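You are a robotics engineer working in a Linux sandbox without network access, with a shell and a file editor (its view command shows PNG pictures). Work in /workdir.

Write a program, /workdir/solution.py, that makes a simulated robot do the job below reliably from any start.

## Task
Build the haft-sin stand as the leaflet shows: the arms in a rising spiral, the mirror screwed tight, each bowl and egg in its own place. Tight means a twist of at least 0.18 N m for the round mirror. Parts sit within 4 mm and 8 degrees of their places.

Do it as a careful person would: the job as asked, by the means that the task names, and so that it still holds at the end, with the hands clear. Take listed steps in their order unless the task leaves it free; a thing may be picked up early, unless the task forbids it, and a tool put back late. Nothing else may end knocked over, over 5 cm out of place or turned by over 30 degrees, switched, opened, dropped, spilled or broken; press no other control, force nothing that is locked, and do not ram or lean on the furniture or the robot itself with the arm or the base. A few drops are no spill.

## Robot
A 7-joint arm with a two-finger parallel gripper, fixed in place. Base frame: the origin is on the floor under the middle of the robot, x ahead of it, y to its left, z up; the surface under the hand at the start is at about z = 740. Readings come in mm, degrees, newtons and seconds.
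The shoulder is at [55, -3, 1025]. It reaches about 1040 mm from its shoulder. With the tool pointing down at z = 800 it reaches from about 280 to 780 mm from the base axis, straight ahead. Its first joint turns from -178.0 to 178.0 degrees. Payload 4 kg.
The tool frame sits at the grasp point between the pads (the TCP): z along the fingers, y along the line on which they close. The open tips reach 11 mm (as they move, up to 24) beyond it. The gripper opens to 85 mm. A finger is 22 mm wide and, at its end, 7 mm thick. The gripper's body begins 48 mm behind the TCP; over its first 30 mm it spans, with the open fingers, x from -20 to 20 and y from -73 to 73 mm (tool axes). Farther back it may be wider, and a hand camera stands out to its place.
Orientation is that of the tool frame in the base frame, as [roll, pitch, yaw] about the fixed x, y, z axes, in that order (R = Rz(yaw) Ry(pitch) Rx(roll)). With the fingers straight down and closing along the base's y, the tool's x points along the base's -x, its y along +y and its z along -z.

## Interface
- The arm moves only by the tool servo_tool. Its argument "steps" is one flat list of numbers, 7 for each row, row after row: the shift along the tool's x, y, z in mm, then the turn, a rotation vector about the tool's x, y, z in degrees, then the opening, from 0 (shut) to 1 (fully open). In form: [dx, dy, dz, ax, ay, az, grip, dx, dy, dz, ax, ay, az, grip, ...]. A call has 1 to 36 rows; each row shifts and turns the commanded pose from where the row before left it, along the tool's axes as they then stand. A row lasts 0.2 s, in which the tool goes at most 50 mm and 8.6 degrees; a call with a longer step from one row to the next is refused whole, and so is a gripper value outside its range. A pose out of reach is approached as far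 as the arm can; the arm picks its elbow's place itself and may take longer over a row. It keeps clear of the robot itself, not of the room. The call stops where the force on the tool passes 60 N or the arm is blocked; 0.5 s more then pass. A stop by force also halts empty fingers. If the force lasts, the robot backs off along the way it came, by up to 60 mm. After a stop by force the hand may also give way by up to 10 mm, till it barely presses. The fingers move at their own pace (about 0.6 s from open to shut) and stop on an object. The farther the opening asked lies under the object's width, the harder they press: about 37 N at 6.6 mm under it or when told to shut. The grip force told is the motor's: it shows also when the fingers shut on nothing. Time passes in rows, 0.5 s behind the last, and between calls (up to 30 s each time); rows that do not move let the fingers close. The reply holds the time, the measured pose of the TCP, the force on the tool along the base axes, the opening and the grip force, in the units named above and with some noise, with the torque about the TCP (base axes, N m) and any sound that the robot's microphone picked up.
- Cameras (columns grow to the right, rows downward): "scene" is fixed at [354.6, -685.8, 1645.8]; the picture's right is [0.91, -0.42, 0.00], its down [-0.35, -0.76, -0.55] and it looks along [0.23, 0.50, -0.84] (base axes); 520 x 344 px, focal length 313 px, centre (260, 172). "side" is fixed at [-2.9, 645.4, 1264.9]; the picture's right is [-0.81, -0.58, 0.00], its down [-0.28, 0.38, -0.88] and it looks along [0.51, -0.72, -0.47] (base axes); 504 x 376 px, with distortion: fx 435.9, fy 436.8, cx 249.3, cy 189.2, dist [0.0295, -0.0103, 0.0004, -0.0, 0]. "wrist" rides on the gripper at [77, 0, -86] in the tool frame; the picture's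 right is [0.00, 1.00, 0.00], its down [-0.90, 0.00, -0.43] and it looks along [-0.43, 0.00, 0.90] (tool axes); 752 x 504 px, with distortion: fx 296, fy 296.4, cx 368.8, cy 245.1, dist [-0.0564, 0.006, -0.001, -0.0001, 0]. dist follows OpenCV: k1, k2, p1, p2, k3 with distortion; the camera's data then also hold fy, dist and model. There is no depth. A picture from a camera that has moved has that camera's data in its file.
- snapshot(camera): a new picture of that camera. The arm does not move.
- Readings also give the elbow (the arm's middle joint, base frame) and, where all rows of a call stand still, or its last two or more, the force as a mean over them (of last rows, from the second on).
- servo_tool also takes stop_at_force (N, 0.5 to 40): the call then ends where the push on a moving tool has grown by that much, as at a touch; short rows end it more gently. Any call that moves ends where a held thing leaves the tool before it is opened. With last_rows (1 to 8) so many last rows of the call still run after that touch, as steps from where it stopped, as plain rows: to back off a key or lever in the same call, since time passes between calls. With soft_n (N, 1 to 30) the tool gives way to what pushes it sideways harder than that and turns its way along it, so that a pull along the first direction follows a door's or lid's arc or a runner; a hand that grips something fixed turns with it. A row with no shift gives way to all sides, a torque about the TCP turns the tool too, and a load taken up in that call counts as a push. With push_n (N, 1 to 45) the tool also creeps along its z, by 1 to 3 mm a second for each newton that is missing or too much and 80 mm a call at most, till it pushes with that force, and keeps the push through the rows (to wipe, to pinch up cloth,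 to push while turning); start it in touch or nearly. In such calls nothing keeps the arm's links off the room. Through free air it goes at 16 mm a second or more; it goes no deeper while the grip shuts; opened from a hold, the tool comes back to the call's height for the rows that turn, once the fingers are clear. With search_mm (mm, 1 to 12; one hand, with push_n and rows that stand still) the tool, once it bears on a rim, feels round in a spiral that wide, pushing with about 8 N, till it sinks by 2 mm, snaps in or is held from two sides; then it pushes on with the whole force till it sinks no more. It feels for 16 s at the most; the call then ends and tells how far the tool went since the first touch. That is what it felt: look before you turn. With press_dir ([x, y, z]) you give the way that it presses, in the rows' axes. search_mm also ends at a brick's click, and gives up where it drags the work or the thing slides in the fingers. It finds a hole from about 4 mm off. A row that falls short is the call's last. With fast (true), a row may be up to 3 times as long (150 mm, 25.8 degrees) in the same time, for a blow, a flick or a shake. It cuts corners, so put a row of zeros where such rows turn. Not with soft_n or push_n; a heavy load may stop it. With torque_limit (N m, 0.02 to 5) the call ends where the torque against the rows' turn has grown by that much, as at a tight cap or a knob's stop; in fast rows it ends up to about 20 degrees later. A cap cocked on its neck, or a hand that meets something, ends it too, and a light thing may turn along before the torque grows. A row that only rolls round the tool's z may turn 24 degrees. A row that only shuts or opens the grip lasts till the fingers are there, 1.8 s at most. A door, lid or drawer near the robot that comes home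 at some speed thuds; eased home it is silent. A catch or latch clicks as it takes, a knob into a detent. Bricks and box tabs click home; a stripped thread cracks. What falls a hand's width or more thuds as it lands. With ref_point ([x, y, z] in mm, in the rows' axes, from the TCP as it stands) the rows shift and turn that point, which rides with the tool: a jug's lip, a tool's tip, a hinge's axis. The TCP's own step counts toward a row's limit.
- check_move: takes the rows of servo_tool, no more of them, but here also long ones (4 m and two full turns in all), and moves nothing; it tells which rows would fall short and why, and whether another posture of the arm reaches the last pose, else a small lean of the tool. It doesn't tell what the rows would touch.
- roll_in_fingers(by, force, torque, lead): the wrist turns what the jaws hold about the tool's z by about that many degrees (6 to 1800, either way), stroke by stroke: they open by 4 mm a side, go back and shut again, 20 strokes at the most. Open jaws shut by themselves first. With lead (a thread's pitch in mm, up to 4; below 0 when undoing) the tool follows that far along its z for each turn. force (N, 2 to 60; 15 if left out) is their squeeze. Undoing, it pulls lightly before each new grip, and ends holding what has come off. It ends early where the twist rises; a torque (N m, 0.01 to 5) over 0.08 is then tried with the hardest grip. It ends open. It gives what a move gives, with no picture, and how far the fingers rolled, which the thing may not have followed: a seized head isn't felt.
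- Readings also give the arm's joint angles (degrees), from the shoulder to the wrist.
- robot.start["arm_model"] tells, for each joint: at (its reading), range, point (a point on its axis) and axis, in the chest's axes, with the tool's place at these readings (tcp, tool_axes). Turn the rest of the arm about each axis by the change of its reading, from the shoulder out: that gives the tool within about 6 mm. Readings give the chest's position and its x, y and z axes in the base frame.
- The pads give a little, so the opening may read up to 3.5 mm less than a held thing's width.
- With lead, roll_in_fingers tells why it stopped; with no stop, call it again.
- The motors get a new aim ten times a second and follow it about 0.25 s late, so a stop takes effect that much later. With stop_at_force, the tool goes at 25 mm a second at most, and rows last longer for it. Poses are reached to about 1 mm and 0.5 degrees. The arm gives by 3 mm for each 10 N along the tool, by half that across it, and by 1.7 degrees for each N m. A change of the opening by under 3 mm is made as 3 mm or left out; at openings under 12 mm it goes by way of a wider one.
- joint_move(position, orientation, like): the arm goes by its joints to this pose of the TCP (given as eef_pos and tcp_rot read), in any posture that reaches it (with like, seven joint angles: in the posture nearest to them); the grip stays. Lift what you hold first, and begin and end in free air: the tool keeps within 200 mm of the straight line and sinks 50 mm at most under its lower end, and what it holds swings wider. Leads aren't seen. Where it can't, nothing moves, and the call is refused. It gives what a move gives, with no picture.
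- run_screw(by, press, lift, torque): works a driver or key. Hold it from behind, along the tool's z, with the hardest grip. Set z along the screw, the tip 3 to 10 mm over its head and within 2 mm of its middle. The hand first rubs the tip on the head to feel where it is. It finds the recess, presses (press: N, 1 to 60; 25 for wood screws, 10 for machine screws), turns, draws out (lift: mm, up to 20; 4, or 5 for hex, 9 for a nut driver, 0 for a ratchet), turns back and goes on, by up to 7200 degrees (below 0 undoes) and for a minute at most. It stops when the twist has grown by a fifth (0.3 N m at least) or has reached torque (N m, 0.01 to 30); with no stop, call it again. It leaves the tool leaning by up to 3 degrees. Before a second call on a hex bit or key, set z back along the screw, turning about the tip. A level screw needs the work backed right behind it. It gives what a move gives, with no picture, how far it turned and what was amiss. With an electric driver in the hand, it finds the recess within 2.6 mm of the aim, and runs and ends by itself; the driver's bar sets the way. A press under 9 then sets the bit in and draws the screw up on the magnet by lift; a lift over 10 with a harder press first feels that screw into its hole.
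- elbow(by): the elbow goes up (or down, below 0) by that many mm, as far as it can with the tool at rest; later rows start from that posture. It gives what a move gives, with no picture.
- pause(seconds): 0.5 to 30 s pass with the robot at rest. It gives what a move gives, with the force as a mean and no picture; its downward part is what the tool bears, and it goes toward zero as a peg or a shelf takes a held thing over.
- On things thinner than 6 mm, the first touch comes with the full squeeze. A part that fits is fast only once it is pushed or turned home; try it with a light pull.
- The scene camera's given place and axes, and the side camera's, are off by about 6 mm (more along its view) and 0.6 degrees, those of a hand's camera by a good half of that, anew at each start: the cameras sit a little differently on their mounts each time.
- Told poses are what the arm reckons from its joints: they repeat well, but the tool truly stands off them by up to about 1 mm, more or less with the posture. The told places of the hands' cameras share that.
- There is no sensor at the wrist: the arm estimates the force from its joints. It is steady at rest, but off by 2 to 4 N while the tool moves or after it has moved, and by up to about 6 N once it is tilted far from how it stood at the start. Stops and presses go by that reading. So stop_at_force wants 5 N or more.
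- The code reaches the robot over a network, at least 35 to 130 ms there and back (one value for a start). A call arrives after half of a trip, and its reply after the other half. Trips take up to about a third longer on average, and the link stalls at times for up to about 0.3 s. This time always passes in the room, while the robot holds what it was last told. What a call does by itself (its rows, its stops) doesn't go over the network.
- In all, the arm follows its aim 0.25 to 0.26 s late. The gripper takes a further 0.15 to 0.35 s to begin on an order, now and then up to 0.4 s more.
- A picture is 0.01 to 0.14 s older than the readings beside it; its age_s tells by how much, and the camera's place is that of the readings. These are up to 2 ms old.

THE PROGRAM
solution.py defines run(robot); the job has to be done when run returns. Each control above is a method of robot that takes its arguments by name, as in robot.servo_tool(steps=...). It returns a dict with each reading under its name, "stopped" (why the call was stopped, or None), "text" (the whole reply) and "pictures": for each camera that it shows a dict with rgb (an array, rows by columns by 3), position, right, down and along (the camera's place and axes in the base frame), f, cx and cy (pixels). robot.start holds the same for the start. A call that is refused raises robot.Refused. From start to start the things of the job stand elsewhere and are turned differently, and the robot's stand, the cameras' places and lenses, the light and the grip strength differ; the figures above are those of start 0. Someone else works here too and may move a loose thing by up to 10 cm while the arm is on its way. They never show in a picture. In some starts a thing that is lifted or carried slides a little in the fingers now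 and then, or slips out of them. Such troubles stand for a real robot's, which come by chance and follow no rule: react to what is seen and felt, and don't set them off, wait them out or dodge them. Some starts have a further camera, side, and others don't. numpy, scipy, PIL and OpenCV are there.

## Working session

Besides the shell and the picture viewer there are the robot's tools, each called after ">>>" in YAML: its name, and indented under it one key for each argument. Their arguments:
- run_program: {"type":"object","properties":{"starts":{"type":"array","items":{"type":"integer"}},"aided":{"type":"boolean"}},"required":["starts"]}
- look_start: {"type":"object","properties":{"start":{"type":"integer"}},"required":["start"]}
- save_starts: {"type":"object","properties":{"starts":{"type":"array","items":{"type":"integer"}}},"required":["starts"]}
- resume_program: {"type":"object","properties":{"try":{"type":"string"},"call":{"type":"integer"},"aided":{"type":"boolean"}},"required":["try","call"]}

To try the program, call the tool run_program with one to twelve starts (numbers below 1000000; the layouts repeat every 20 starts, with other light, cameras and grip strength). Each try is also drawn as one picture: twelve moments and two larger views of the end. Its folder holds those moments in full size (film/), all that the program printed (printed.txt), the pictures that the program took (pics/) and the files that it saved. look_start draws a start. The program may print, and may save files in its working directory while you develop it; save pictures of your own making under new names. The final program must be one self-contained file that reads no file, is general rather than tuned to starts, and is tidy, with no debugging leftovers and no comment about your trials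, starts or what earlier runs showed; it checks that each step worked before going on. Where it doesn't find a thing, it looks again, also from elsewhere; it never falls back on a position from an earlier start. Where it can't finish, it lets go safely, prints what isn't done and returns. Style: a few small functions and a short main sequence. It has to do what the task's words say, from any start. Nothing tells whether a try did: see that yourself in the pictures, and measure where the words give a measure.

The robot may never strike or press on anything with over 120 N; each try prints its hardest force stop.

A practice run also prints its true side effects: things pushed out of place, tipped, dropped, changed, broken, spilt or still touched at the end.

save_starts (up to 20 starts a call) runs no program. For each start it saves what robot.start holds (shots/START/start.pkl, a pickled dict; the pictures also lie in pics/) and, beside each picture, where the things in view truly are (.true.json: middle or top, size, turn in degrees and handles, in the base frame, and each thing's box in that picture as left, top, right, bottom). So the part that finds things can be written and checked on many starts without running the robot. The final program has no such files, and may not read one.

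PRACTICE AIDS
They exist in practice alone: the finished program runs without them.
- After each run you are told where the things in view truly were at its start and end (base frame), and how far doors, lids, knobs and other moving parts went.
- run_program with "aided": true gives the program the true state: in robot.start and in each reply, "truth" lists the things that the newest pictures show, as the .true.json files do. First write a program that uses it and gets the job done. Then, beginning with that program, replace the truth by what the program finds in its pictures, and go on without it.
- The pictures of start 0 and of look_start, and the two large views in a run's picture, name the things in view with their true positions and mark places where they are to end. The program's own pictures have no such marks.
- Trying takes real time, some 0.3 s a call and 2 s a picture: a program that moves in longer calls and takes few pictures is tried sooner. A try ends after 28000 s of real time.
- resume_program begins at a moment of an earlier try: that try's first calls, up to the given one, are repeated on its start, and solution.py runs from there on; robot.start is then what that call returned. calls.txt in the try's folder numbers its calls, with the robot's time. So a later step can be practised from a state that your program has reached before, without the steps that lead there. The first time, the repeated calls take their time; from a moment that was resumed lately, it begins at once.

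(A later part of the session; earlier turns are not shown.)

```bash
cd /workdir; cp solution.py dev/final_v3.py; cp -r dev/src dev/src_v6; sed -n 1,460p solution.py
```

```text
"""Builds the haft-sin stand: seven arms in a spiral, the mirror, seven bowls and four eggs.

Everything is found with the wrist camera, by fitting the outlines of the parts to its pictures.
Lengths are in mm and angles in degrees. A pose is a 4 x 4 matrix; a part's origin is at its foot.
"""
import warnings
from contextlib import suppress
from dataclasses import dataclass, replace
from functools import lru_cache
from itertools import cycle, islice, product

import cv2
import numpy as np
from numpy.linalg import inv, norm
from scipy.ndimage import maximum_filter
from scipy.optimize import least_squares, linear_sum_assignment
from scipy.spatial.transform import Rotation

# The leaflet: the bowls from the lowest arm up, and each egg's hole across the front of the base.
BOWLS = ["sprouts", "samanu", "senjed", "garlic", "apple", "sumac", "coins"]
EGG_HOLES = {"yellow egg": -23, "blue egg": 23, "red egg": -69, "pink egg": 69}
COLOURS = {"sprouts": (10, -15, 14), "samanu": (31, 1, 13), "senjed": (26, 23, 28), "garlic": (48, -2, 3),
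           "apple": (25, 37, 26), "sumac": (18, 18, -2), "coins": (32, 0, 38), "yellow egg": (45, -5, 55),
           "blue egg": (21, 17, -46), "red egg": (22, 40, 23), "pink egg": (39, 26, -6)}  # 0.6 L, a, b

TABLE, TRAY, SLAB, TRANSIT = 740.0, 746.0, 762.0, 1010.0  # heights
ROUNDS = 12  # of looking at everything and working on from there
UP = np.array([0.0, 0.0, 1.0])


class Trouble(Exception):
    """A step did not work."""


# ---------------------------------------------------------------- geometry

def unit(deg):
    a = np.radians(deg)
    return np.stack([np.cos(a), np.sin(a), 0 * a], -1)


def wrap(deg):
    return (deg + 180) % 360 - 180


def heading(v):
    return np.degrees(np.arctan2(v[1], v[0]))


def tilt(pose):
    return np.degrees(np.arccos(np.clip(pose[2, 2], -1, 1)))


def turn(axes, deg):
    return Rotation.from_euler(axes, deg, degrees=True).as_matrix()


def angles_of(rotation, axes):
    with warnings.catch_warnings():
        warnings.simplefilter("ignore")  # in gimbal lock any of the equal answers will do
        return Rotation.from_matrix(rotation).as_euler(axes, degrees=True)


def frame(position, rotation=np.eye(3)):
    pose = np.eye(4)
    pose[:3, :3], pose[:3, 3] = rotation, position
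    return pose


def upright(x, y, z, yaw=0.0):
    return frame([x, y, z], turn("z", yaw))


def lifted(pose, height):
    return frame(height * UP) @ pose


def nudge(change):
    """The pose for a shift and a rotation vector."""
    return frame(change[:3], Rotation.from_rotvec(change[3:], degrees=True).as_matrix())


def change_between(first, second):
    way = inv(first) @ second
    return np.r_[way[:3, 3], Rotation.from_matrix(way[:3, :3]).as_rotvec(degrees=True)]


def pointing(yaw, lean=0.0):
    """The tool down, with its camera toward yaw and its fingertips swung that way by lean."""
    return turn("xyz", [180, -lean, yaw])


def apply(pose, points):
    return points @ pose[:3, :3].T + pose[:3, 3]


def apart(first, second):
    return norm(first[:3, 3] - second[:3, 3])


def beside(points, solids):
    """The level distances from points to upright cylinders: x, y, radius, top."""
    return np.hypot(points[:, :1] - solids[:, 0], points[:, 1:2] - solids[:, 1]) - solids[:, 2]


def clearance(points, solids):
    """The least distance, up to 15, from the points to the cylinders or the room under them."""
    points = points[points[:, 2] < solids[:, 3].max(initial=0) + 15]
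    side, over = beside(points, solids), points[:, 2:] - solids[:, 3]
    outside = np.hypot(np.maximum(side, 0), np.maximum(over, 0))
    return (outside + np.minimum(np.maximum(side, over), 0)).min(initial=15)


def headroom(points, solids, margin=30):
    """How far the points have to rise to be well over the slab, and over the cylinders within margin."""
    under = np.where(beside(points, solids) < margin, solids[:, 3], 0).max(1, initial=SLAB)
    return max(0, (under + 15 - points[:, 2]).max())


# ---------------------------------------------------------------- the hand

def tip_reach(width):
    """How far the fingertips stand beyond the TCP at this opening."""
    return np.sqrt(57 ** 2 - (width / 2 - 5.2) ** 2) - 32.3


def box(low, high, step):
    axes = [np.linspace(a, b, int(np.ceil((b - a) / step)) + 1) for a, b in zip(low, high)]
    points = np.stack(np.meshgrid(*axes), -1).reshape(-1, 3)
    return points[((points == low) | (points == high)).any(1)]


@lru_cache
def finger_boxes(width):
    g, t = width / 2, tip_reach(width)
    boxes = [box([-11, g, t - 38], [11, g + 7, t], 6), box([-11, g + 7, t - 38], [11, g + 14, t - 6], 8),
             box([-19.5, g, t - 56], [19.5, g + 15, t - 38], 10)]
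    for y, z in np.linspace([g + 31, t - 41], [71, -92], 7):
        boxes.append(box([-14, y - 16, z], [14, y, z], 8))
    return boxes + [b * [1, -1, 1] for b in boxes]


@lru_cache
def hand_points(width):
    """Points on the fingers, the palm, the camera and the wrist, in the tool frame."""
    body = [box([-20, -40, -95], [20, 40, -48], 12), box([-55, -16, -128], [-32, 16, -82], 12),
            box([64, -15, -122], [100, 15, -82], 12), box([38, 0, -125], [64, 0, -105], 10),
            box([40, -47, -170], [82, 47, -128], 20)]
    wrist = [38 * unit(np.arange(0, 360, 20)) - z * UP for z in (92, 110, 140, 180, 230)]
    return np.vstack(finger_boxes(width) + body + wrist)


class Hand:
    """Moves the arm and keeps its last readings."""

    def __init__(self, robot):
        self.robot, self.opening = robot, 85.0
        model = robot.start["arm_model"]
        joints, tcp = np.array(model["point"]), np.array(model["tcp"])
        shoulder = np.r_[joints[0, :2], joints[1, 2]]
        wrist = tcp + np.dot(joints[5] - tcp, model["axis"][6]) * np.array(model["axis"][6])
        self.upper, self.fore, self.wrist = norm(joints[3] - shoulder), norm(wrist - joints[3]), norm(tcp - wrist)
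        self.shoulder = shoulder + robot.start["chest position"]
        self.read(robot.start)

    def read(self, reply):
        self.reply, self.width = reply, reply["grip_width"]
        self.pose = frame(reply["eef_pos"], turn("xyz", reply["tcp_rot"]))
        return not reply["stopped"]

    def polar(self, pose):
        """Radius, azimuth and height about the first joint, then roll, pitch and yaw from the azimuth."""
        v = pose[:3, 3] - self.shoulder
        roll, pitch, yaw = angles_of(pose[:3, :3], "xyz")
        return np.array([norm(v[:2]), heading(v), pose[2, 3], roll % 360, pitch, wrap(yaw - heading(v))])

    def from_polar(self, radius, azimuth, z, roll=180, pitch=0, yaw=0):
        position = self.shoulder * [1, 1, 0] + radius * unit(azimuth) + z * UP
        return frame(position, turn("xyz", [roll, pitch, yaw + azimuth]))

    def posture(self, pose, spare=5.0):
        """Joint angles with the elbow straight up, or None where the pose is out of range."""
        v = pose[:3, 3] - self.wrist * pose[:3, 2] - self.shoulder
        far, a, b = norm(v), self.upper, self.fore
        if not 260 < far < a + b - spare:
            return None
        elbow = np.arccos((far ** 2 - a ** 2 - b ** 2) / (2 * a * b))
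        lift = np.arctan2(norm(v[:2]), v[2]) - np.arctan2(b * np.sin(elbow), a + b * np.cos(elbow))
        forearm = turn("ZY", [heading(v), np.degrees(lift + elbow)])
        roll, bend, spin = angles_of(forearm.T @ pose[:3, :3], "ZYZ")
        angles = [heading(v), np.degrees(lift), 0.0, np.degrees(elbow), -roll, bend, wrap(180 - spin)]
        return [float(a) for a in angles] if bend < 115 - spare and abs(angles[6]) < 173 - spare else None

    def eased(self, pose):
        """The pose, with the wrist tipped toward the robot as far as it takes to reach it."""
        v, reach = pose[:3, 3] - self.shoulder, self.upper + self.fore - 2.5
        for tip in np.arange(0, 50, 0.5):
            rotation = nudge(np.r_[0, 0, 0, tip * unit(heading(v) - 90)])[:3, :3] @ pose[:3, :3]
            if norm(v - self.wrist * rotation[:, 2]) < reach:
                return frame(pose[:3, 3], rotation)
        raise Trouble("a pose is out of reach")

    def can_leave(self, pose, rise):
        """Whether the arm reaches the pose, can rise from it without tipping, and on up without a joint's flip."""
        low = self.posture(pose)
        if not low or not self.posture(lifted(pose, rise), 2.5):
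            return False
        high = self.posture(self.eased(lifted(pose, TRANSIT - pose[2, 3])), -60)
        return bool(high) and abs(np.subtract(high, low)).max() < 90

    def servo(self, rows, **options):
        steps = [float(v) for row in rows for v in (*row, self.opening / 85)]
        return self.read(self.robot.servo_tool(steps=steps, **options))

    def slide(self, goal, step=25.0, **options):
        """A straight move to a pose; False if it was stopped on the way."""
        back = self.pose[:3, 3] - goal[:3, 3]
        swing = change_between(self.eased(frame(back) @ goal), self.pose)
        count = int(np.clip(np.ceil(max(norm(back) / step, norm(swing) / 4)), 1, 36))
        poses = [self.eased(frame(t * back) @ goal) @ nudge(t * swing) for t in np.linspace(1, 0, count + 1)]
        return self.servo([change_between(a, b) for a, b in zip(poses, poses[1:])], **options)

    def expect(self, done):
        if not done:
            raise Trouble(f"a move was stopped ({self.reply['stopped']})")

    def fly(self, pose):
        """One move by the joints, which keeps the elbow up."""
        pose = self.eased(pose)
        angles = angles_of(pose[:3, :3], "xyz").tolist()
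        like = self.posture(pose, 1.5)
        try:
            done = self.read(self.robot.joint_move(position=pose[:3, 3].tolist(), orientation=angles, like=like)
                             ) if like else self.slide(pose)
        except self.robot.Refused:
            done = self.slide(pose)
        self.expect(done)

    def route(self, stations, steps):
        """Poses from station to station, at most these steps apart; both are in polar form."""
        points = stations[:1]
        for a, b in zip(stations, stations[1:]):
            points += list(np.linspace(a, b, int(np.ceil(np.max(abs(b - a) / steps) + 0.99)))[1:])
        return [self.from_polar(*point) for point in points]

    def rise(self, height):
        if self.pose[2, 3] < height - 3:
            self.expect(self.slide(lifted(self.pose, height - self.pose[2, 3]), 15, stop_at_force=20))

    def travel(self, goal, height=TRANSIT):
        """Straight up to this height of the TCP, across, and gently down to the goal."""
        self.rise(height)
        stations = [self.polar(self.pose), self.polar(lifted(goal, max(0, height - goal[2, 3])))]
        if abs(stations[1][5] - stations[0][5]) > 45:
            stations[1:1] = [np.r_[min(p[0], 480), p[1:]] for p in stations]
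        for pose in self.route(stations, [150, 25, 120, 20, 25, 70])[1:]:
            self.fly(pose)
        if goal[2, 3] < height:
            self.expect(self.slide(goal, stop_at_force=14))

    def jaws(self, width):
        self.opening = width
        self.servo([[0] * 6])

    def rest(self):
        self.read(self.robot.pause(seconds=0.5))
        return self.reply

    def twist(self, samples):
        """The mean torque about the vertical, at rest."""
        return np.mean([self.rest()["ft_torque"][2] for _ in range(samples)])


# ---------------------------------------------------------------- the parts

@dataclass
class Pinch:
    """A place at which the pads can take a part."""
    x: float
    z: float
    depth: float  # how far the fingertips go beyond it
    width: float
    gap: float    # the opening with which the fingers come and go


@dataclass(eq=False)
class Shape:
    edges: np.ndarray  # points, normals and, along creases, tangents
    solids: list       # upright cylinders that enclose it: x, y, radius, bottom, top
    circles: list      # level circles by which it is spotted: x, y, z, radius
    turns: range       # the headings at which it looks different
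    pinches: list      # the usual one first
    floor: float = TRAY
    gilt: int = 0      # so many of the first points lie on a thin gold line
    discs: tuple = ()  # level discs that hide the edges behind them: z, radius
    askew: float = 0   # how far off its place it can seem when it jams there

    def spot(self, pose):
        return apply(pose, np.array(self.circles[0][:3]))

    def middle(self, pose):
        return pose @ frame([self.pinches[0].x, 0, self.pinches[0].z])

    def lowest(self, pose):
        return apply(pose, self.edges[0])[:, 2].min()


@dataclass(eq=False)
class Part:
    name: str
    shape: Shape
    pose: np.ndarray = None  # None while it is not found
    placed: bool = False

    def on_tray(self):
        return tilt(self.pose) < 7 and abs(self.pose[2, 3] - TRAY) < 2.5

    def solids(self):
        """Upright cylinders that enclose it as it stands: x, y, radius, top."""
        local = np.array(self.shape.solids, float)
        foot, head = (apply(self.pose, local[:, [0, 1, end]]) for end in (3, 4))
        return np.c_[(foot + head)[:, :2] / 2, local[:, 2] + norm((head - foot)[:, :2], axis=1) / 2,
                     np.maximum(foot, head)[:, 2] + local[:, 2] * norm(self.pose[:2, 2])]


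def crease(points, normals=UP):
    """A sharp edge along the points, seen where a face with these normals would be."""
    return np.stack([points, normals + 0 * points, np.gradient(points, axis=0)])


def line(start, end, normal=UP):
    return crease(np.linspace(start, end, int(norm(np.subtract(end, start))) + 1), np.array(normal))


def circle(x, y, z, radius, outward=0, upward=1, gap=None):
    """A level round edge, with a gap for a bar toward that heading."""
    out = unit(np.linspace(0, 360, int(7 * radius)))
    edge = crease([x, y, z] + radius * out, outward * out + upward * UP)
    return edge if gap is None else edge[:, out @ unit(gap) < np.cos(6.5 / radius)]


def polygon(corners, top=True):
    """The edges round a top, or round the foot of upright sides; the corners run anticlockwise."""
    return [line(a, b, UP if top else np.cross(b - a, UP))[:, 2:-2] for a, b in zip(corners, np.roll(corners, -1, 0))]


def lathe(radii, heights):
    """A smooth surface of revolution."""
    length = np.r_[0, np.cumsum(np.hypot(np.diff(radii), np.diff(heights)))]
    r, z = (np.interp(np.arange(0, length[-1], 0.8), length, v)[:, None, None] for v in (radii, heights))
    out = unit(np.arange(0, 360, 3))
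    normals = (np.gradient(z, axis=0) * out - np.gradient(r, axis=0) * UP).reshape(-1, 3)
    points = (r * out + z * UP).reshape(-1, 3)
    return np.stack([points, normals / norm(normals, axis=1, keepdims=True), 0 * points])


def base_shape():
    """The marble slab, with its post at the origin and the holes toward x."""
    circles = [(0, 0, 22, 26)] + [(137, y, 22, 12.5) for y in EGG_HOLES.values()]
    corners = np.array([(-60, -95, 0), (160, -95, 0), (160, 95, 0), (-60, 95, 0)])
    edges = polygon(corners + 22 * UP) + polygon(corners, top=False) + [circle(*c) for c in circles]
    solids = [(0, 0, 24, 22, 36), (0, 0, 11, 36, 133), (0, 0, 3, 133, 147)]
    return Shape(np.hstack(edges), solids, circles[::4], range(0, 360, 3), [], floor=TABLE)


def arm_shape():
    """A ring arm, with its seven-sided hub at the origin and its ring toward x."""
    edges = polygon(11.3 * unit((np.arange(7) + 0.5) * 360 / 7) + 14 * UP)
    edges += [circle(82, 0, 14, 18.2), circle(82, 0, 0, 18.2, -1, 0)]
    for z, top in (14, 1), (0, 0):
        edges += [circle(0, 0, z, 17, 1 - top, top, gap=0), circle(82, 0, z, 23.5, 1 - top, top, gap=180)]
        edges += [line((19, y, z), (57, y, z), UP if top else (0, y, 0)) for y in (-5, 5)]
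    solids = [(0, 0, 17, 0, 14), (82, 0, 23.5, 0, 14)] + [(x, 0, 5.5, 0, 14) for x in range(20, 60, 6)]
    pinches = [Pinch(43, 9, 7.5, 10, 28), Pinch(82, 9, 5, 47, 59), Pinch(0, 9, 5, 34, 46)]
    return Shape(np.hstack(edges), solids, [(82, 0, 14, 21)], range(0, 360, 3), pinches)


def mirror_shape():
    """The socket, and over it the disc, which faces along y."""
    t = np.radians(np.arange(-90, 91, 10))
    rim = lathe(24 + 3 * np.cos(t), 3 * np.sin(t))[..., [0, 2, 1]]
    rim[0] += 52 * UP
    edges = [rim[:, rim[0, :, 2] > 38], lathe([14, 14], [0, 18]), circle(0, 0, 18, 14), circle(0, 0, 0, 14, 1, 0)]
    solids = [(0, 0, 14, 0, 28)] + [(x, 0, 5, 28, 52 + np.sqrt(28 ** 2 - x ** 2)) for x in range(-24, 25, 6)]
    pinches = [Pinch(0, 13, 5, 28, 48), Pinch(0, 52, 5, 54, 68)]
    return Shape(np.hstack(edges), solids, [(0, 0, 18, 14), (0, 0, 52, 25.5)], range(0, 180, 5), pinches)


def bowl_shape(top=61, filling=(), discs=()):
    """A bowl, with the edges of what stands out of it."""
    rim = circle(0, 0, 33.7, 26.8, 1, 1.5)
    wall = lathe([20.5, 23.2, 25.6, 27.3, 28, 28], [7, 10, 14, 19, 24, 32])
    underside = [circle(0, 0, z, radius, 0.6, -1) for z, radius in ((0, 15.5), (8, 16.5), (8, 21.5), (33.5, 28))]
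    edges = [rim, circle(0, 0, 33.5, 25.5), circle(0, 0, 33.5, 28, -1, 0), wall, lathe([16.5] * 2, [0, 6]), *underside]
    return Shape(np.hstack([*edges, *filling]), [(0, 0, 28, 0, 34), (0, 0, 22, 34, top)], [(0, 0, 33, 26.8)],
                 range(1), [Pinch(0, 27, 12, 56, 66)], gilt=rim.shape[1], discs=((10, 21), (20, 26), (33, 26), *discs))


def apple_edges():
    t = np.radians(np.arange(-35, 81, 5))
    z = np.cbrt(np.sin(t) * abs(np.sin(t)))
    return lathe(20.7 * np.cos(t) ** (2 / 3) * (1 + 0.06 * z), 46.3 + 17.9 * z)


def egg_shape():
    """An egg on its wooden foot, with the edges of its stripes."""
    t = np.radians(np.arange(45, 181, 5))
    edges = [lathe(17.25 * np.sin(t) * (1 + 0.11 * np.cos(t)), 31.4 - 24 * np.cos(t)), lathe([11, 11], [0, 10]),
             circle(0, 0, 0, 11, 1, -0.35)]
    edges += [circle(0, 0, 37.5, 16.1, 1, 0.27), circle(0, 0, 35.8, 16.5, 1, 0.2), circle(0, 0, 24.5, 17.1, 1, -0.1)]
    solids = [(0, 0, 17.5, 0, 45), (0, 0, 12, 45, 55)]
    return Shape(np.hstack(edges), solids, [(0, 0, 30, 17.5)], range(1), [Pinch(0, 29, 13, 35, 44)],
                 discs=((20, 14), (29, 16)), askew=6)


BASE, ARM, MIRROR, BOWL, EGG = base_shape(), arm_shape(), mirror_shape(), bowl_shape(), egg_shape()
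FILLED = {"sprouts": bowl_shape(57, [circle(0, 0, 45.2, 24.4, 1, 0.6)], [(45, 23), (55, 24)]),
          "garlic": bowl_shape(60, [circle(0, 0, 45.5, 19.3, -1, 0), circle(0, 0, 34, 19.7, 1, 0)], [(44, 18.5)]),
          "apple": bowl_shape(62, [apple_edges()], [(41, 19.5), (48, 20), (55, 19.5)])}


# ---------------------------------------------------------------- seeing

def sample(image, pixels):
    """The image at pixels given as column + 1j * row."""
    at = np.atleast_2d(pixels)
    if not at.size:
        return np.zeros(pixels.shape + image.shape[2:])
    values = cv2.remap(image, at.real.astype(np.float32), at.imag.astype(np.float32), cv2.INTER_LINEAR)
    return values.reshape(pixels.shape + image.shape[2:])


def edge_field(lab):
    """For each pixel the doubled angle of its edge's normal, as a vector that fades where there is no edge."""
    gx, gy = (cv2.Sobel(lab, -1, *order, scale=1 / 8) for order in ((1, 0), (0, 1)))
    xx, yy, xy = (cv2.GaussianBlur(product.sum(2), (0, 0), 0.7) for product in (gx * gx, gy * gy, gx * gy))
    return np.dstack([xx - yy, 2 * xy]) / (xx + yy + 2.5)[..., None]


class Eye:
    """The wrist camera; mount is how it stands off its told pose."""

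    def __init__(self, hand):
        self.hand, self.mount, self.calibrated = hand, np.eye(4), False

    def look(self):
        self.hand.rest()
        picture = self.hand.robot.snapshot(camera="wrist")["pictures"]["wrist"]
        return View(self, picture, self.hand.pose, self.hand.width)


class View:
    """One picture of the wrist camera, with the hand masked out."""

    def __init__(self, eye, picture, tool, width):
        self.eye, self.lens, self.tool = eye, picture, tool
        axes = Rotation.from_matrix(np.array([picture[k] for k in ("right", "down", "along")]).T)
        self.told = frame(picture["position"], axes.as_matrix())
        lab = cv2.cvtColor(np.float32(picture["rgb"]) / 255, cv2.COLOR_RGB2Lab)
        self.lab = cv2.GaussianBlur(lab * np.float32([0.6, 1, 1]), (0, 0), 0.6)
```

```bash
cd /workdir; sed -n 460,900p solution.py
```

```text
        self.lab = cv2.GaussianBlur(lab * np.float32([0.6, 1, 1]), (0, 0), 0.6)
        self.field = edge_field(self.lab)
        self.free = np.zeros(lab.shape[:2], np.uint8)
        self.free[5:-5, 5:-5] = 1
        for points in finger_boxes(round(width)) + [box([-20, -40, -75], [20, 40, -48], 80)]:
            self.cover(apply(tool, points))
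        self.beside_hand = self.free.copy()

    @property
    def pose(self):
        return self.told @ self.eye.mount

    def project(self, points):
        pose, lens = self.pose, self.lens
        q = (points - pose[:3, 3]) @ pose[:3, :3]
        w = (q[..., 0] + 1j * q[..., 1]) / np.maximum(q[..., 2], 0.2 * norm(q, axis=-1))
        k1, k2, p1, p2, k3 = lens.get("dist", [0] * 5)
        rr = abs(w) ** 2
        w = w * (1 + rr * (k1 + rr * (k2 + rr * k3))) + 2 * (p2 + 1j * p1) * rr + (p2 - 1j * p1) * w ** 2
        return lens["f"] * w.real + lens["cx"] - 0.5 + 1j * (lens.get("fy", lens["f"]) * w.imag + lens["cy"] - 0.5)

    def cover(self, points):
        pixels = self.project(points)
        cv2.fillConvexPoly(self.free, cv2.convexHull(np.int32(np.c_[pixels.real, pixels.imag])), 0)

    def behind(self, parts):
        """Masks these parts out, too, and no others."""
        self.free, ring = self.beside_hand.copy(), unit(np.arange(0, 360, 20))
        for part in parts:
            for x, y, radius, *heights in part.shape.solids:
                self.cover(apply(part.pose, np.vstack([[x, y, z] + (radius + 2) * ring for z in heights])))
        return self

    def outline(self, shape, pose):
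        """Which of the shape's points show as edges, with their pixels and their normals in the picture."""
        points, normals, tangents = shape.edges
        eye = apply(inv(pose), self.pose[:3, 3])
        sight = points - eye
        facing = (normals * sight).sum(1) / norm(sight, axis=1)
        sharp = tangents.any(1)
        seen = np.flatnonzero(np.where(sharp, facing < 0, abs(facing) < 0.05))
        for z, radius in shape.discs:
            share = (z - eye[2]) / sight[seen, 2]
            seen = seen[(share > 1) | (norm(eye[:2] + share[:, None] * sight[seen, :2], axis=1) > radius)]
        tangents = np.where(sharp[seen, None], tangents[seen], np.cross(normals[seen], sight[seen]) / 500)
        pixels, ahead = self.project(apply(pose, np.array([points[seen], points[seen] + 0.2 * tangents])))
        keep = np.unique(pixels.real // 2.5 + 1j * (pixels.imag // 2.5), return_index=True)[1]
        keep = keep[sample(self.free, pixels[keep]) > 0]
        return seen[keep], pixels[keep], 1j * np.exp(1j * np.angle(ahead - pixels))[keep]

    def gold(self, pixels, normals, pose):
        """How clearly a thin gold or gleaming line, at the distance of this pose, runs through the pixels."""
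        across = normals * np.clip(550 / apart(pose, self.pose), 1.5, 4)
        middle, left, right = (sample(self.lab, pixels + k * across)[..., ::2] for k in (0, 1, -1))
        return (middle - np.maximum(left, right)).max(-1)

    def match(self, shape, pose, reach):
        """The outline's points, the edges found for them within reach pixels, and their normals."""
        seen, pixels, normals = self.outline(shape, pose)
        offsets = np.arange(-reach - 0.5, reach + 0.51, 0.25)
        across, gilt = normals[:, None], seen < shape.gilt
        profiles = pixels[:, None] + offsets * across
        strength = norm(sample(self.lab, profiles + across / 2) - sample(self.lab, profiles - across / 2), axis=2)
        strength[gilt] = self.gold(profiles[gilt], across[gilt], pose)
        likeliest = (strength * np.exp(-0.5 * (offsets / reach) ** 2)).argmax(1)
        strength = strength * (abs(offsets - offsets[likeliest, None]) < 1.1)
        weight = np.maximum(strength - 0.7 * strength.max(1, keepdims=True), 1e-9)
        shift = weight @ offsets / weight.sum(1)
        keep = (strength.max(1) > 2) & (abs(shift) < reach)
        return shape.edges[0, seen[keep]], (pixels + shift * normals)[keep], normals[keep]


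def edge_scores(views, shape, pose, shifts):
    """For each shift of the pose and each point of the outline, how well an edge follows it: 1 at best."""
    scores = []
    for view in views:
        seen, _, normals = view.outline(shape, pose)
        pixels, gilt = view.project(apply(pose, shape.edges[0, seen]) + shifts[:, None]), seen < shape.gilt
        score = (sample(view.field, pixels) @ [1, -1j] * normals ** 2).real
        if apart(view.pose, pose) < 250:  # from farther off the gold does not show
            score[:, gilt] *= np.clip(0.6 + view.gold(pixels[:, gilt], normals[gilt], pose) / 8, 0.4, 1)
        scores.append(score)
    return np.hstack(scores)


def lattice(span, step=1.5, heights=(0,)):
    steps = np.arange(-span, span + 0.1, step)
    return np.stack(np.meshgrid(steps, steps, heights), -1).reshape(-1, 3)


def support(views, shape, pose):
    """The share of the outline that shows in the pictures: near 0 for chance."""
    scores = edge_scores(views, shape, pose, lattice(0))
    return scores.sum() / (scores.size + 5)


def evidence(views, shape, pose, shifts=lattice(0)):
    """For each shift, how much speaks for the pose. Unlike the support, it does not gain from hidden edges."""
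    return (edge_scores(views, shape, pose, shifts) - 0.3).sum(1)


LEVEL = (10, 10, 0, 0, 0, 10)


def fit(views, shape, pose, play=LEVEL, reaches=(4, 2.5, 1.5), mount=False):
    """The pose that lays the outline on the pictures' edges.

    play: the expected errors along and about the part's axes. With mount, the camera's is fitted too.
    """
    eye, scale = views[0].eye, np.r_[play, mount * np.array([4, 4, 7, 0.4, 0.4, 0.4])]
    scale[5] *= len(shape.turns) > 1
    first_mount, x = eye.mount, np.zeros(np.count_nonzero(scale))

    def posed(x):
        change = np.zeros(12)
        change[scale > 0] = x * scale[scale > 0]
        if mount:
            eye.mount = first_mount @ nudge(change[6:])
        return pose @ nudge(change[:6])

    def misses(x):
        guess = posed(x)
        return np.concatenate([0.5 * x] + [((view.project(apply(guess, points)) - found) / normals).real
                                           for view, (points, found, normals) in zip(views, matches)])

    for reach in reaches:
        matches = [view.match(shape, posed(x), reach) for view in views]
        x = least_squares(misses, x, loss="cauchy", f_scale=reach / 4, xtol=1e-3, ftol=1e-4, max_nfev=15).x
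    return posed(x)


def ranked(scored):
    """Pairs of a support and a pose, the best supported first."""
    return sorted(scored, key=lambda pair: -pair[0])


def best_fit(views, shape, poses, shifts=lattice(0), play=LEVEL, reaches=(4, 2.5, 1.5), starts=1):
    """Fits from the likeliest of these poses and their shifts; gives the support and the pose."""
    scores = np.array([evidence(views, shape, pose, shifts) for pose in poses])
    likeliest = [frame(shifts[scores[i].argmax()]) @ poses[i] for i in np.argsort(-scores.max(1))[:starts]]
    fits = [fit(views, shape, pose, play, reaches[k:]) for pose in likeliest for k in (0, 1)]
    best = max(fits, key=lambda pose: evidence(views, shape, pose)[0])
    return support(views, shape, best), best


def standing_fit(views, shape, spot, centre, span):
    """The support and the pose of a part that stands on its floor, with this spot of it near the centre."""
    poses = [upright(*centre[:2], shape.floor, yaw) @ frame([-spot[0], -spot[1], 0]) for yaw in shape.turns]
    return best_fit(views, shape, poses, lattice(span))


def attitudes(shape):
    """The ways in which a part may have come to lie."""
    if shape is ARM:
        return [turn("ZY", angles) for angles in product(range(0, 360, 6), range(-30, 31, 10))]
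    if shape is MIRROR:
        return [turn("ZX", angles) for angles in product(range(0, 360, 12), (0, 40, 70, 90, 105))]
    return [turn("ZX", [yaw, pitch]) for pitch in range(0, 121 if shape is EGG else 181, 20)
            for yaw in np.arange(0, 360, 360 / (1 + int(17 * np.sin(np.radians(pitch)))))]


def free_fit(views, shape, spot, centre, heights, starts):
    """The support and the pose of a part that lies in any way, with this spot of it near the centre."""
    poses = [frame(centre, rotation) @ frame(-np.array(spot[:3])) for rotation in attitudes(shape)]
    return best_fit(views, shape, poses, lattice(6 if shape is ARM else 15, 3, heights), (8, 8, 8, 12, 12, 8),
                    (6, 4, 2.5, 1.5), starts)


def showing(views, point, count=3):
    """The views that show a point best: unhidden, from near and from above."""
    def cost(view):
        ray = view.pose[:3, 3] - point
        return norm(ray) ** 3 / ray[2] ** 2
    ring = point + 25 * unit(np.arange(0, 360, 60))
    return sorted((v for v in views if sample(v.free, v.project(ring)).all()), key=cost)[:count]


def circle_scores(views, grid, radius):
    """For each point of a level grid, how well the pictures show a circle of this radius around it."""
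    total, weights = np.zeros((*grid.shape[:2], 2)), np.full(grid.shape[:2], 0.1)
    for view in views:
        near = np.ix_(abs(grid[:, 0, 1] - view.pose[1, 3]) < 420, abs(grid[0, :, 0] - view.pose[0, 3]) < 420)
        pixels, ray = view.project(grid[near]), view.pose[:3, 3] - grid[near]
        weight = sample(view.free, pixels) * (ray[..., 2] / norm(ray, axis=2)) ** 4
        total[near] += weight[..., None] * edge_field(sample(view.lab, pixels))
        weights[near] += weight
    field, step = np.float32(total / weights[..., None]), norm(grid[0, 1] - grid[0, 0])
    span = step * np.arange(-radius // step - 3, radius // step + 5)
    w = span + 1j * span[:, None]
    kernel = np.exp(2j * np.angle(w) - 0.5 * ((abs(w) - radius) / 1.5) ** 2)
    return cv2.filter2D(field[..., 0], -1, kernel.real) + cv2.filter2D(field[..., 1], -1, kernel.imag)


def circle_centres(views, heights, radius, count):
    """The likeliest centres of level circles of this radius at these heights."""
    eyes = np.array([view.pose[:2, 3] for view in views])
    xs, ys = (np.arange(low - 420, high + 420, 1.5) for low, high in zip(eyes.min(0), eyes.max(0)))
    score = np.array([circle_scores(views, np.dstack(np.meshgrid(xs, ys, z)), radius) for z in heights])
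    peaks = np.argwhere(score == maximum_filter(score, (3, 15, 15)))
    levels, rows, columns = peaks[np.argsort(-score[tuple(peaks.T)])[:count]].T
    return np.c_[xs[columns], ys[rows], np.take(heights, levels)]


def search(views, shape, count):
    """Poses at which the shape may stand, each with its support, the best first."""
    return ranked(standing_fit(near, shape, spot, centre, 1.5) for spot in shape.circles
                  for centre in circle_centres(views, [shape.floor + spot[2]], spot[3], count)
                  if (near := showing(views, centre)))


def search_anywhere(views, shape):
    """Poses at which the shape may lie, at any height and in any way, the best first."""
    return ranked(free_fit(near, shape, spot, centre, (-7, 0, 7), 1) for spot in shape.circles
                  for centre in circle_centres(views, range(754, 930, 14), spot[3], 40)
                  if len(near := showing(views, centre)) > 1)


def colour(views, pose):
    """The colour of an egg, or of what is in a bowl."""
    spots = apply(pose, np.vstack([r * unit(np.arange(0, 360, 15)) for r in (5, 9, 12)]) + 37 * UP)
    near = showing(views, spots.mean(0)) or views
    return np.median(np.vstack([sample(view.lab, view.project(spots)) for view in near]), 0)


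# ---------------------------------------------------------------- where the parts are

class Scene:
    """Finds the parts and keeps their poses."""

    def __init__(self, hand):
        self.hand, self.eye = hand, Eye(hand)
        self.base, self.mirror = Part("the base", BASE), Part("the mirror", MIRROR)
        self.arms = [Part("an arm", ARM) for _ in BOWLS]
        self.bowls = [Part(name, FILLED.get(name, BOWL)) for name in BOWLS]
        self.eggs = [Part(name, EGG) for name in EGG_HOLES]
        self.parts = [*self.arms, self.mirror, *self.bowls, *self.eggs]
        self.spots = []                            # where arms lay; parts can be set down there
        self.offsets = cycle((0, 7, -14, -7, 14))  # each survey is taken from elsewhere

    def known(self, without=None):
        return [p for p in [self.base, *self.parts] if p.pose is not None and p is not without]

    def solids(self, without, near, within=190):
        solids = np.vstack([p.solids() for p in self.known(without)])
        return solids[norm(solids[:, :2] - near[:2, 3], axis=1) < within]

    def off_slab(self, points):
        """The least distance from these points to the slab."""
        beyond = abs(apply(inv(self.base.pose), points) - [50, 0, 0]) - [110, 95, 22]
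        return norm(np.maximum(beyond, 0), axis=1).min()

    def room(self, part, pose):
        """How far the part would keep from the others at this pose."""
        mine = Part("", part.shape, pose).solids()
        return (beside(mine, self.solids(part, pose)) - mine[:, 2:3]).min(initial=50)

    def place_of(self, part):
        """Where the mirror, a bowl or an egg belongs, in the frame of the base."""
        if part in self.bowls:
            ring = inv(self.base.pose) @ self.arms[self.bowls.index(part)].pose @ frame([82, 0, 5])
            return frame(ring[:3, 3])
        return frame([137, EGG_HOLES[part.name], 12] if part in self.eggs else [0, 0, 133])

    def survey(self):
        """Pictures of the whole table in front of the robot."""
        stations = list(zip(np.linspace(-60, 100, 12) + next(self.offsets), cycle([(460, -20), (600, -15)])))
        views = []
        for azimuth, (radius, pitch) in stations[::1 if self.hand.polar(self.hand.pose)[1] < 20 else -1]:
            self.hand.travel(self.hand.from_polar(radius, azimuth, 1080, pitch=pitch), 1080)
            views.append(self.eye.look())
        return views

    def views_of(self, point, stations):
        """Pictures of a point from stations: the hand's yaw, its lean and its distance."""
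        views = []
        for yaw, lean, distance in stations:
            rotation = pointing(heading(point - self.hand.shoulder) + yaw, lean)
            pose = self.hand.eased(frame(point - rotation @ [30, 0, distance], rotation))
            self.hand.travel(lifted(pose, headroom(apply(pose, hand_points(85)), self.solids(None, pose), 50)))
            views.append(self.eye.look())
        return views

    def move_stand(self, pose):
        for part in self.parts:
            if part.placed:
                part.pose = pose @ inv(self.base.pose) @ part.pose
        self.base.pose = pose

    def calibrate(self, views):
        """Finds the base, and by its outline how the camera sits on the hand; gives the close views."""
        trials = []
        for _, pose in search(views, BASE, 20)[:5]:
            self.eye.mount, near = np.eye(4), showing(views, pose[:3, 3], 4)
            if near:
                pose = fit(near, BASE, pose, reaches=(8, 6, 4, 2.5, 1.5), mount=True)
                trials.append((support(near, BASE, pose), pose, self.eye.mount, near))
        if not trials or ranked(trials)[0][0] < 0.6:
            raise Trouble("the base is not to be seen")
        _, self.base.pose, self.eye.mount, near = ranked(trials)[0]
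        near += self.views_of(apply(self.base.pose, np.array([70, 0, 22])),
                              [(0, 15, 260), (80, 0, 190), (155, 10, 200), (0, 0, 190), (-80, 0, 190),
                               (-155, 10, 300), (-90, 20, 300)])
        self.base.pose = fit(near, BASE, self.base.pose, reaches=(8, 6, 4, 2.5, 1.5, 1.5), mount=True)
        if min(support([view], BASE, self.base.pose) for view in near[-7:]) < 0.55:
            raise Trouble("the base has moved while it was measured")
        self.eye.calibrated = True
        return near[-7:]

    def check_base(self, view):
        """Measures the base anew, as far as it shows; it has to be about where it was."""
        views = [view.behind(self.known())]
        if len(view.outline(BASE, self.base.pose)[0]) > 60:
            score, pose = best_fit(views, BASE, [self.base.pose], play=(0.08, 0.08, 0, 0, 0, 0.04))
            loose, moved = best_fit(views, BASE, [pose], play=(2, 2, 0, 0, 0, 0.7), reaches=(6, 4, 2.5, 1.5))
            if score < max(0.35, loose - 0.15):
                raise Trouble("the base is not where it was")
            self.move_stand(pose)

    def inspect(self):
        """Measures the base, which has to be about where it was, and what is on it; gives the views."""
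        views = self.views_of(apply(self.base.pose, np.array([30, 0, 90])),
                              [(90, 10, 200), (0, 25, 200), (0, 0, 230), (-90, 10, 200)])
        score, pose = best_fit([view.behind(self.known()) for view in views], BASE, [self.base.pose], lattice(4.5))
        if score < 0.5:
            raise Trouble("the base is not where it was")
        self.move_stand(pose)
        if all(arm.placed for arm in self.arms):
            for part in [self.mirror] * (not self.mirror.placed) + self.bowls[::-1] + self.eggs:
                if part.pose is None or not part.on_tray():
                    self.check_place(views, part)
            for arm, bowl in zip(self.arms, self.bowls):
                if bowl.pose is not None and bowl.on_tray():
                    self.measure_arm(views, arm)
        return views

    def from_above(self, views, pose):
        """The views, without what stands higher on the stand than this pose."""
        higher = [p for p in self.parts if p.placed and p.pose[2, 3] > pose[2, 3] + 8]
        return [view.behind(higher) for view in views]

    def measure_arm(self, views, arm):
        """An arm has some play on the post, and the top one can tip off it until the mirror is on."""
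        score, pose = best_fit(self.from_above(views, arm.pose), ARM, [arm.pose], play=(1, 1, 0, 0, 0, 4),
                               reaches=(8, 4, 2.5, 1.5))
        if score > 0.3:
            arm.pose = pose
        elif arm is self.arms[-1] and not self.mirror.placed:
            arm.placed = False

    def check_place(self, views, part):
        """Settles whether a part sits in its place; the mirror may still stand high on its thread."""
        goal = self.base.pose @ self.place_of(part)
        poses = [goal @ upright(0, 0, 0, yaw) for yaw in part.shape.turns]
        play = 2, 2, 3 * (part is self.mirror), 0, 0, 5
        score, pose = best_fit(self.from_above(views, goal), part.shape, poses, lattice(part.shape.askew), play)
        part.placed = score > 0.48 and norm((pose - goal)[:2, 3]) < 3
        if score > 0.48:
            part.pose = pose

    def behind_post(self, point):
        """How far a point lies toward the leaflet, which stands square to the way the arms lay."""
        axis = [*self.spots, self.base.pose][0][:3, 0]
        return (self.base.pose[:3, 3] - point) @ axis * np.sign(axis @ self.base.pose[:3, 0])

    def may_lie(self, part, pose, slack=12):
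        """Whether a stray part could be so: in reach, before the leaflet, on something and not in another part."""
        middle = part.shape.middle(pose)
        points = apply(inv(self.base.pose) @ pose, part.shape.edges[0])
        gap = (points[:, 2] - 22 * (abs(points[:, :2] - [50, 0]) < [105, 90]).all(1)).min()
        return (self.behind_post(middle[:3, 3]) < 135 and 230 < self.hand.polar(frame(middle[:3, 3]))[0] < 900
                and gap > -slack and (gap < 2 * slack or self.room(part, pose) < 5)
                and clearance(middle[None, :3, 3], self.solids(part, middle)) > 0)

    def look_closely(self, parts, centre):
        """Which of these parts is the likeliest to lie near this point: the support, the pose and the part."""
        views, fits = self.views_of(centre, [(90, -10, 150), (0, 15, 150), (-90, -10, 150)]), [(0, 0, None, None)]
        for shape, part in {part.shape: part for part in parts}.items():
            score, pose = free_fit(views, shape, shape.circles[0], centre, range(-18, 19, 6), 6)
            standing = standing_fit(views, shape, shape.circles[0], centre, 9)
            if standing[0] > score - 0.06 and self.may_lie(part, standing[1]):
                score, pose = standing
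            if self.may_lie(part, pose):
                fits.append((evidence(views, shape, pose)[0], score, pose, part))
        return ranked(fits)[0][1:]

    def leads(self, views, part, hints):
        """The points at which a stray part may be, the likeliest first."""
        yield from hints
        tried = []
        for score, pose in search_anywhere(views, part.shape):
            centre = part.shape.spot(pose)
            if score > 0.3 and self.may_lie(part, pose, 24) and all(norm(centre - other) > 15 for other in tried):
                tried.append(centre)
                yield centre

    def find_stray(self, views, parts, hints):
        """Looks for one of these parts, wherever and however it may lie."""
        found = [(0.47, None, parts[0])]
        for centre in islice(self.leads(views, parts[0], hints), len(hints) + 4):
            found.append(self.look_closely(parts, centre))
            if found[-1][0] > 0.55:
                break
        _, pose, part = ranked(found)[0]
        part.pose = pose

    def tell_apart(self, views, parts):
        """Gives the bowls, or the eggs, the poses on the trays at which their colours are."""
        parts = [p for p in parts if p.name in COLOURS and (p.pose is None or p.on_tray())]
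        poses = [p.pose for p in parts if p.pose is not None]
        if poses:
            misfit = [[norm(colour(views, pose) - COLOURS[p.name]) for pose in poses] for p in parts]
            chosen = dict(zip(*linear_sum_assignment(np.square(misfit))))
            for i, part in enumerate(parts):
                part.pose = poses[chosen[i]] if i in chosen else None

    def find_standing(self, views, shape, parts):
        """Finds those of these parts, all of one kind, that stand on a tray."""
        for part in parts:
            part.pose = None
        for score, pose in search(views, shape, 30):
            part = next((p for p in parts if p.pose is None), None)
            if part and score > 0.4 and self.room(part, pose) > -4 and self.off_slab(pose[None, :3, 3]) > 0:
                part.pose = pose
        self.tell_apart(views, parts)

    def find_base(self, views):
        """Measures the base where it was, or else where the survey shows it; gives the close views."""
        if not self.eye.calibrated:
            return self.calibrate(views)
        with suppress(Trouble):
            return self.inspect()
        unmoved = support(showing(views, self.base.pose[:3, 3]) or views, BASE, self.base.pose), self.base.pose
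        self.move_stand(ranked([unmoved, *search(views, BASE, 20)])[0][1])
        return self.inspect()

    def find_all(self):
        """Looks for the base and for all loose parts. One that has changed its place is looked at closely."""
        known, views = self.known(), self.survey()
        stood = [part.pose for part in known if part.on_tray()]
        close = [view.behind([]) for view in self.find_base(views)]
        for shape, kind in (ARM, self.arms), (EGG, self.eggs), (BOWL, self.bowls), (MIRROR, [self.mirror]):
```

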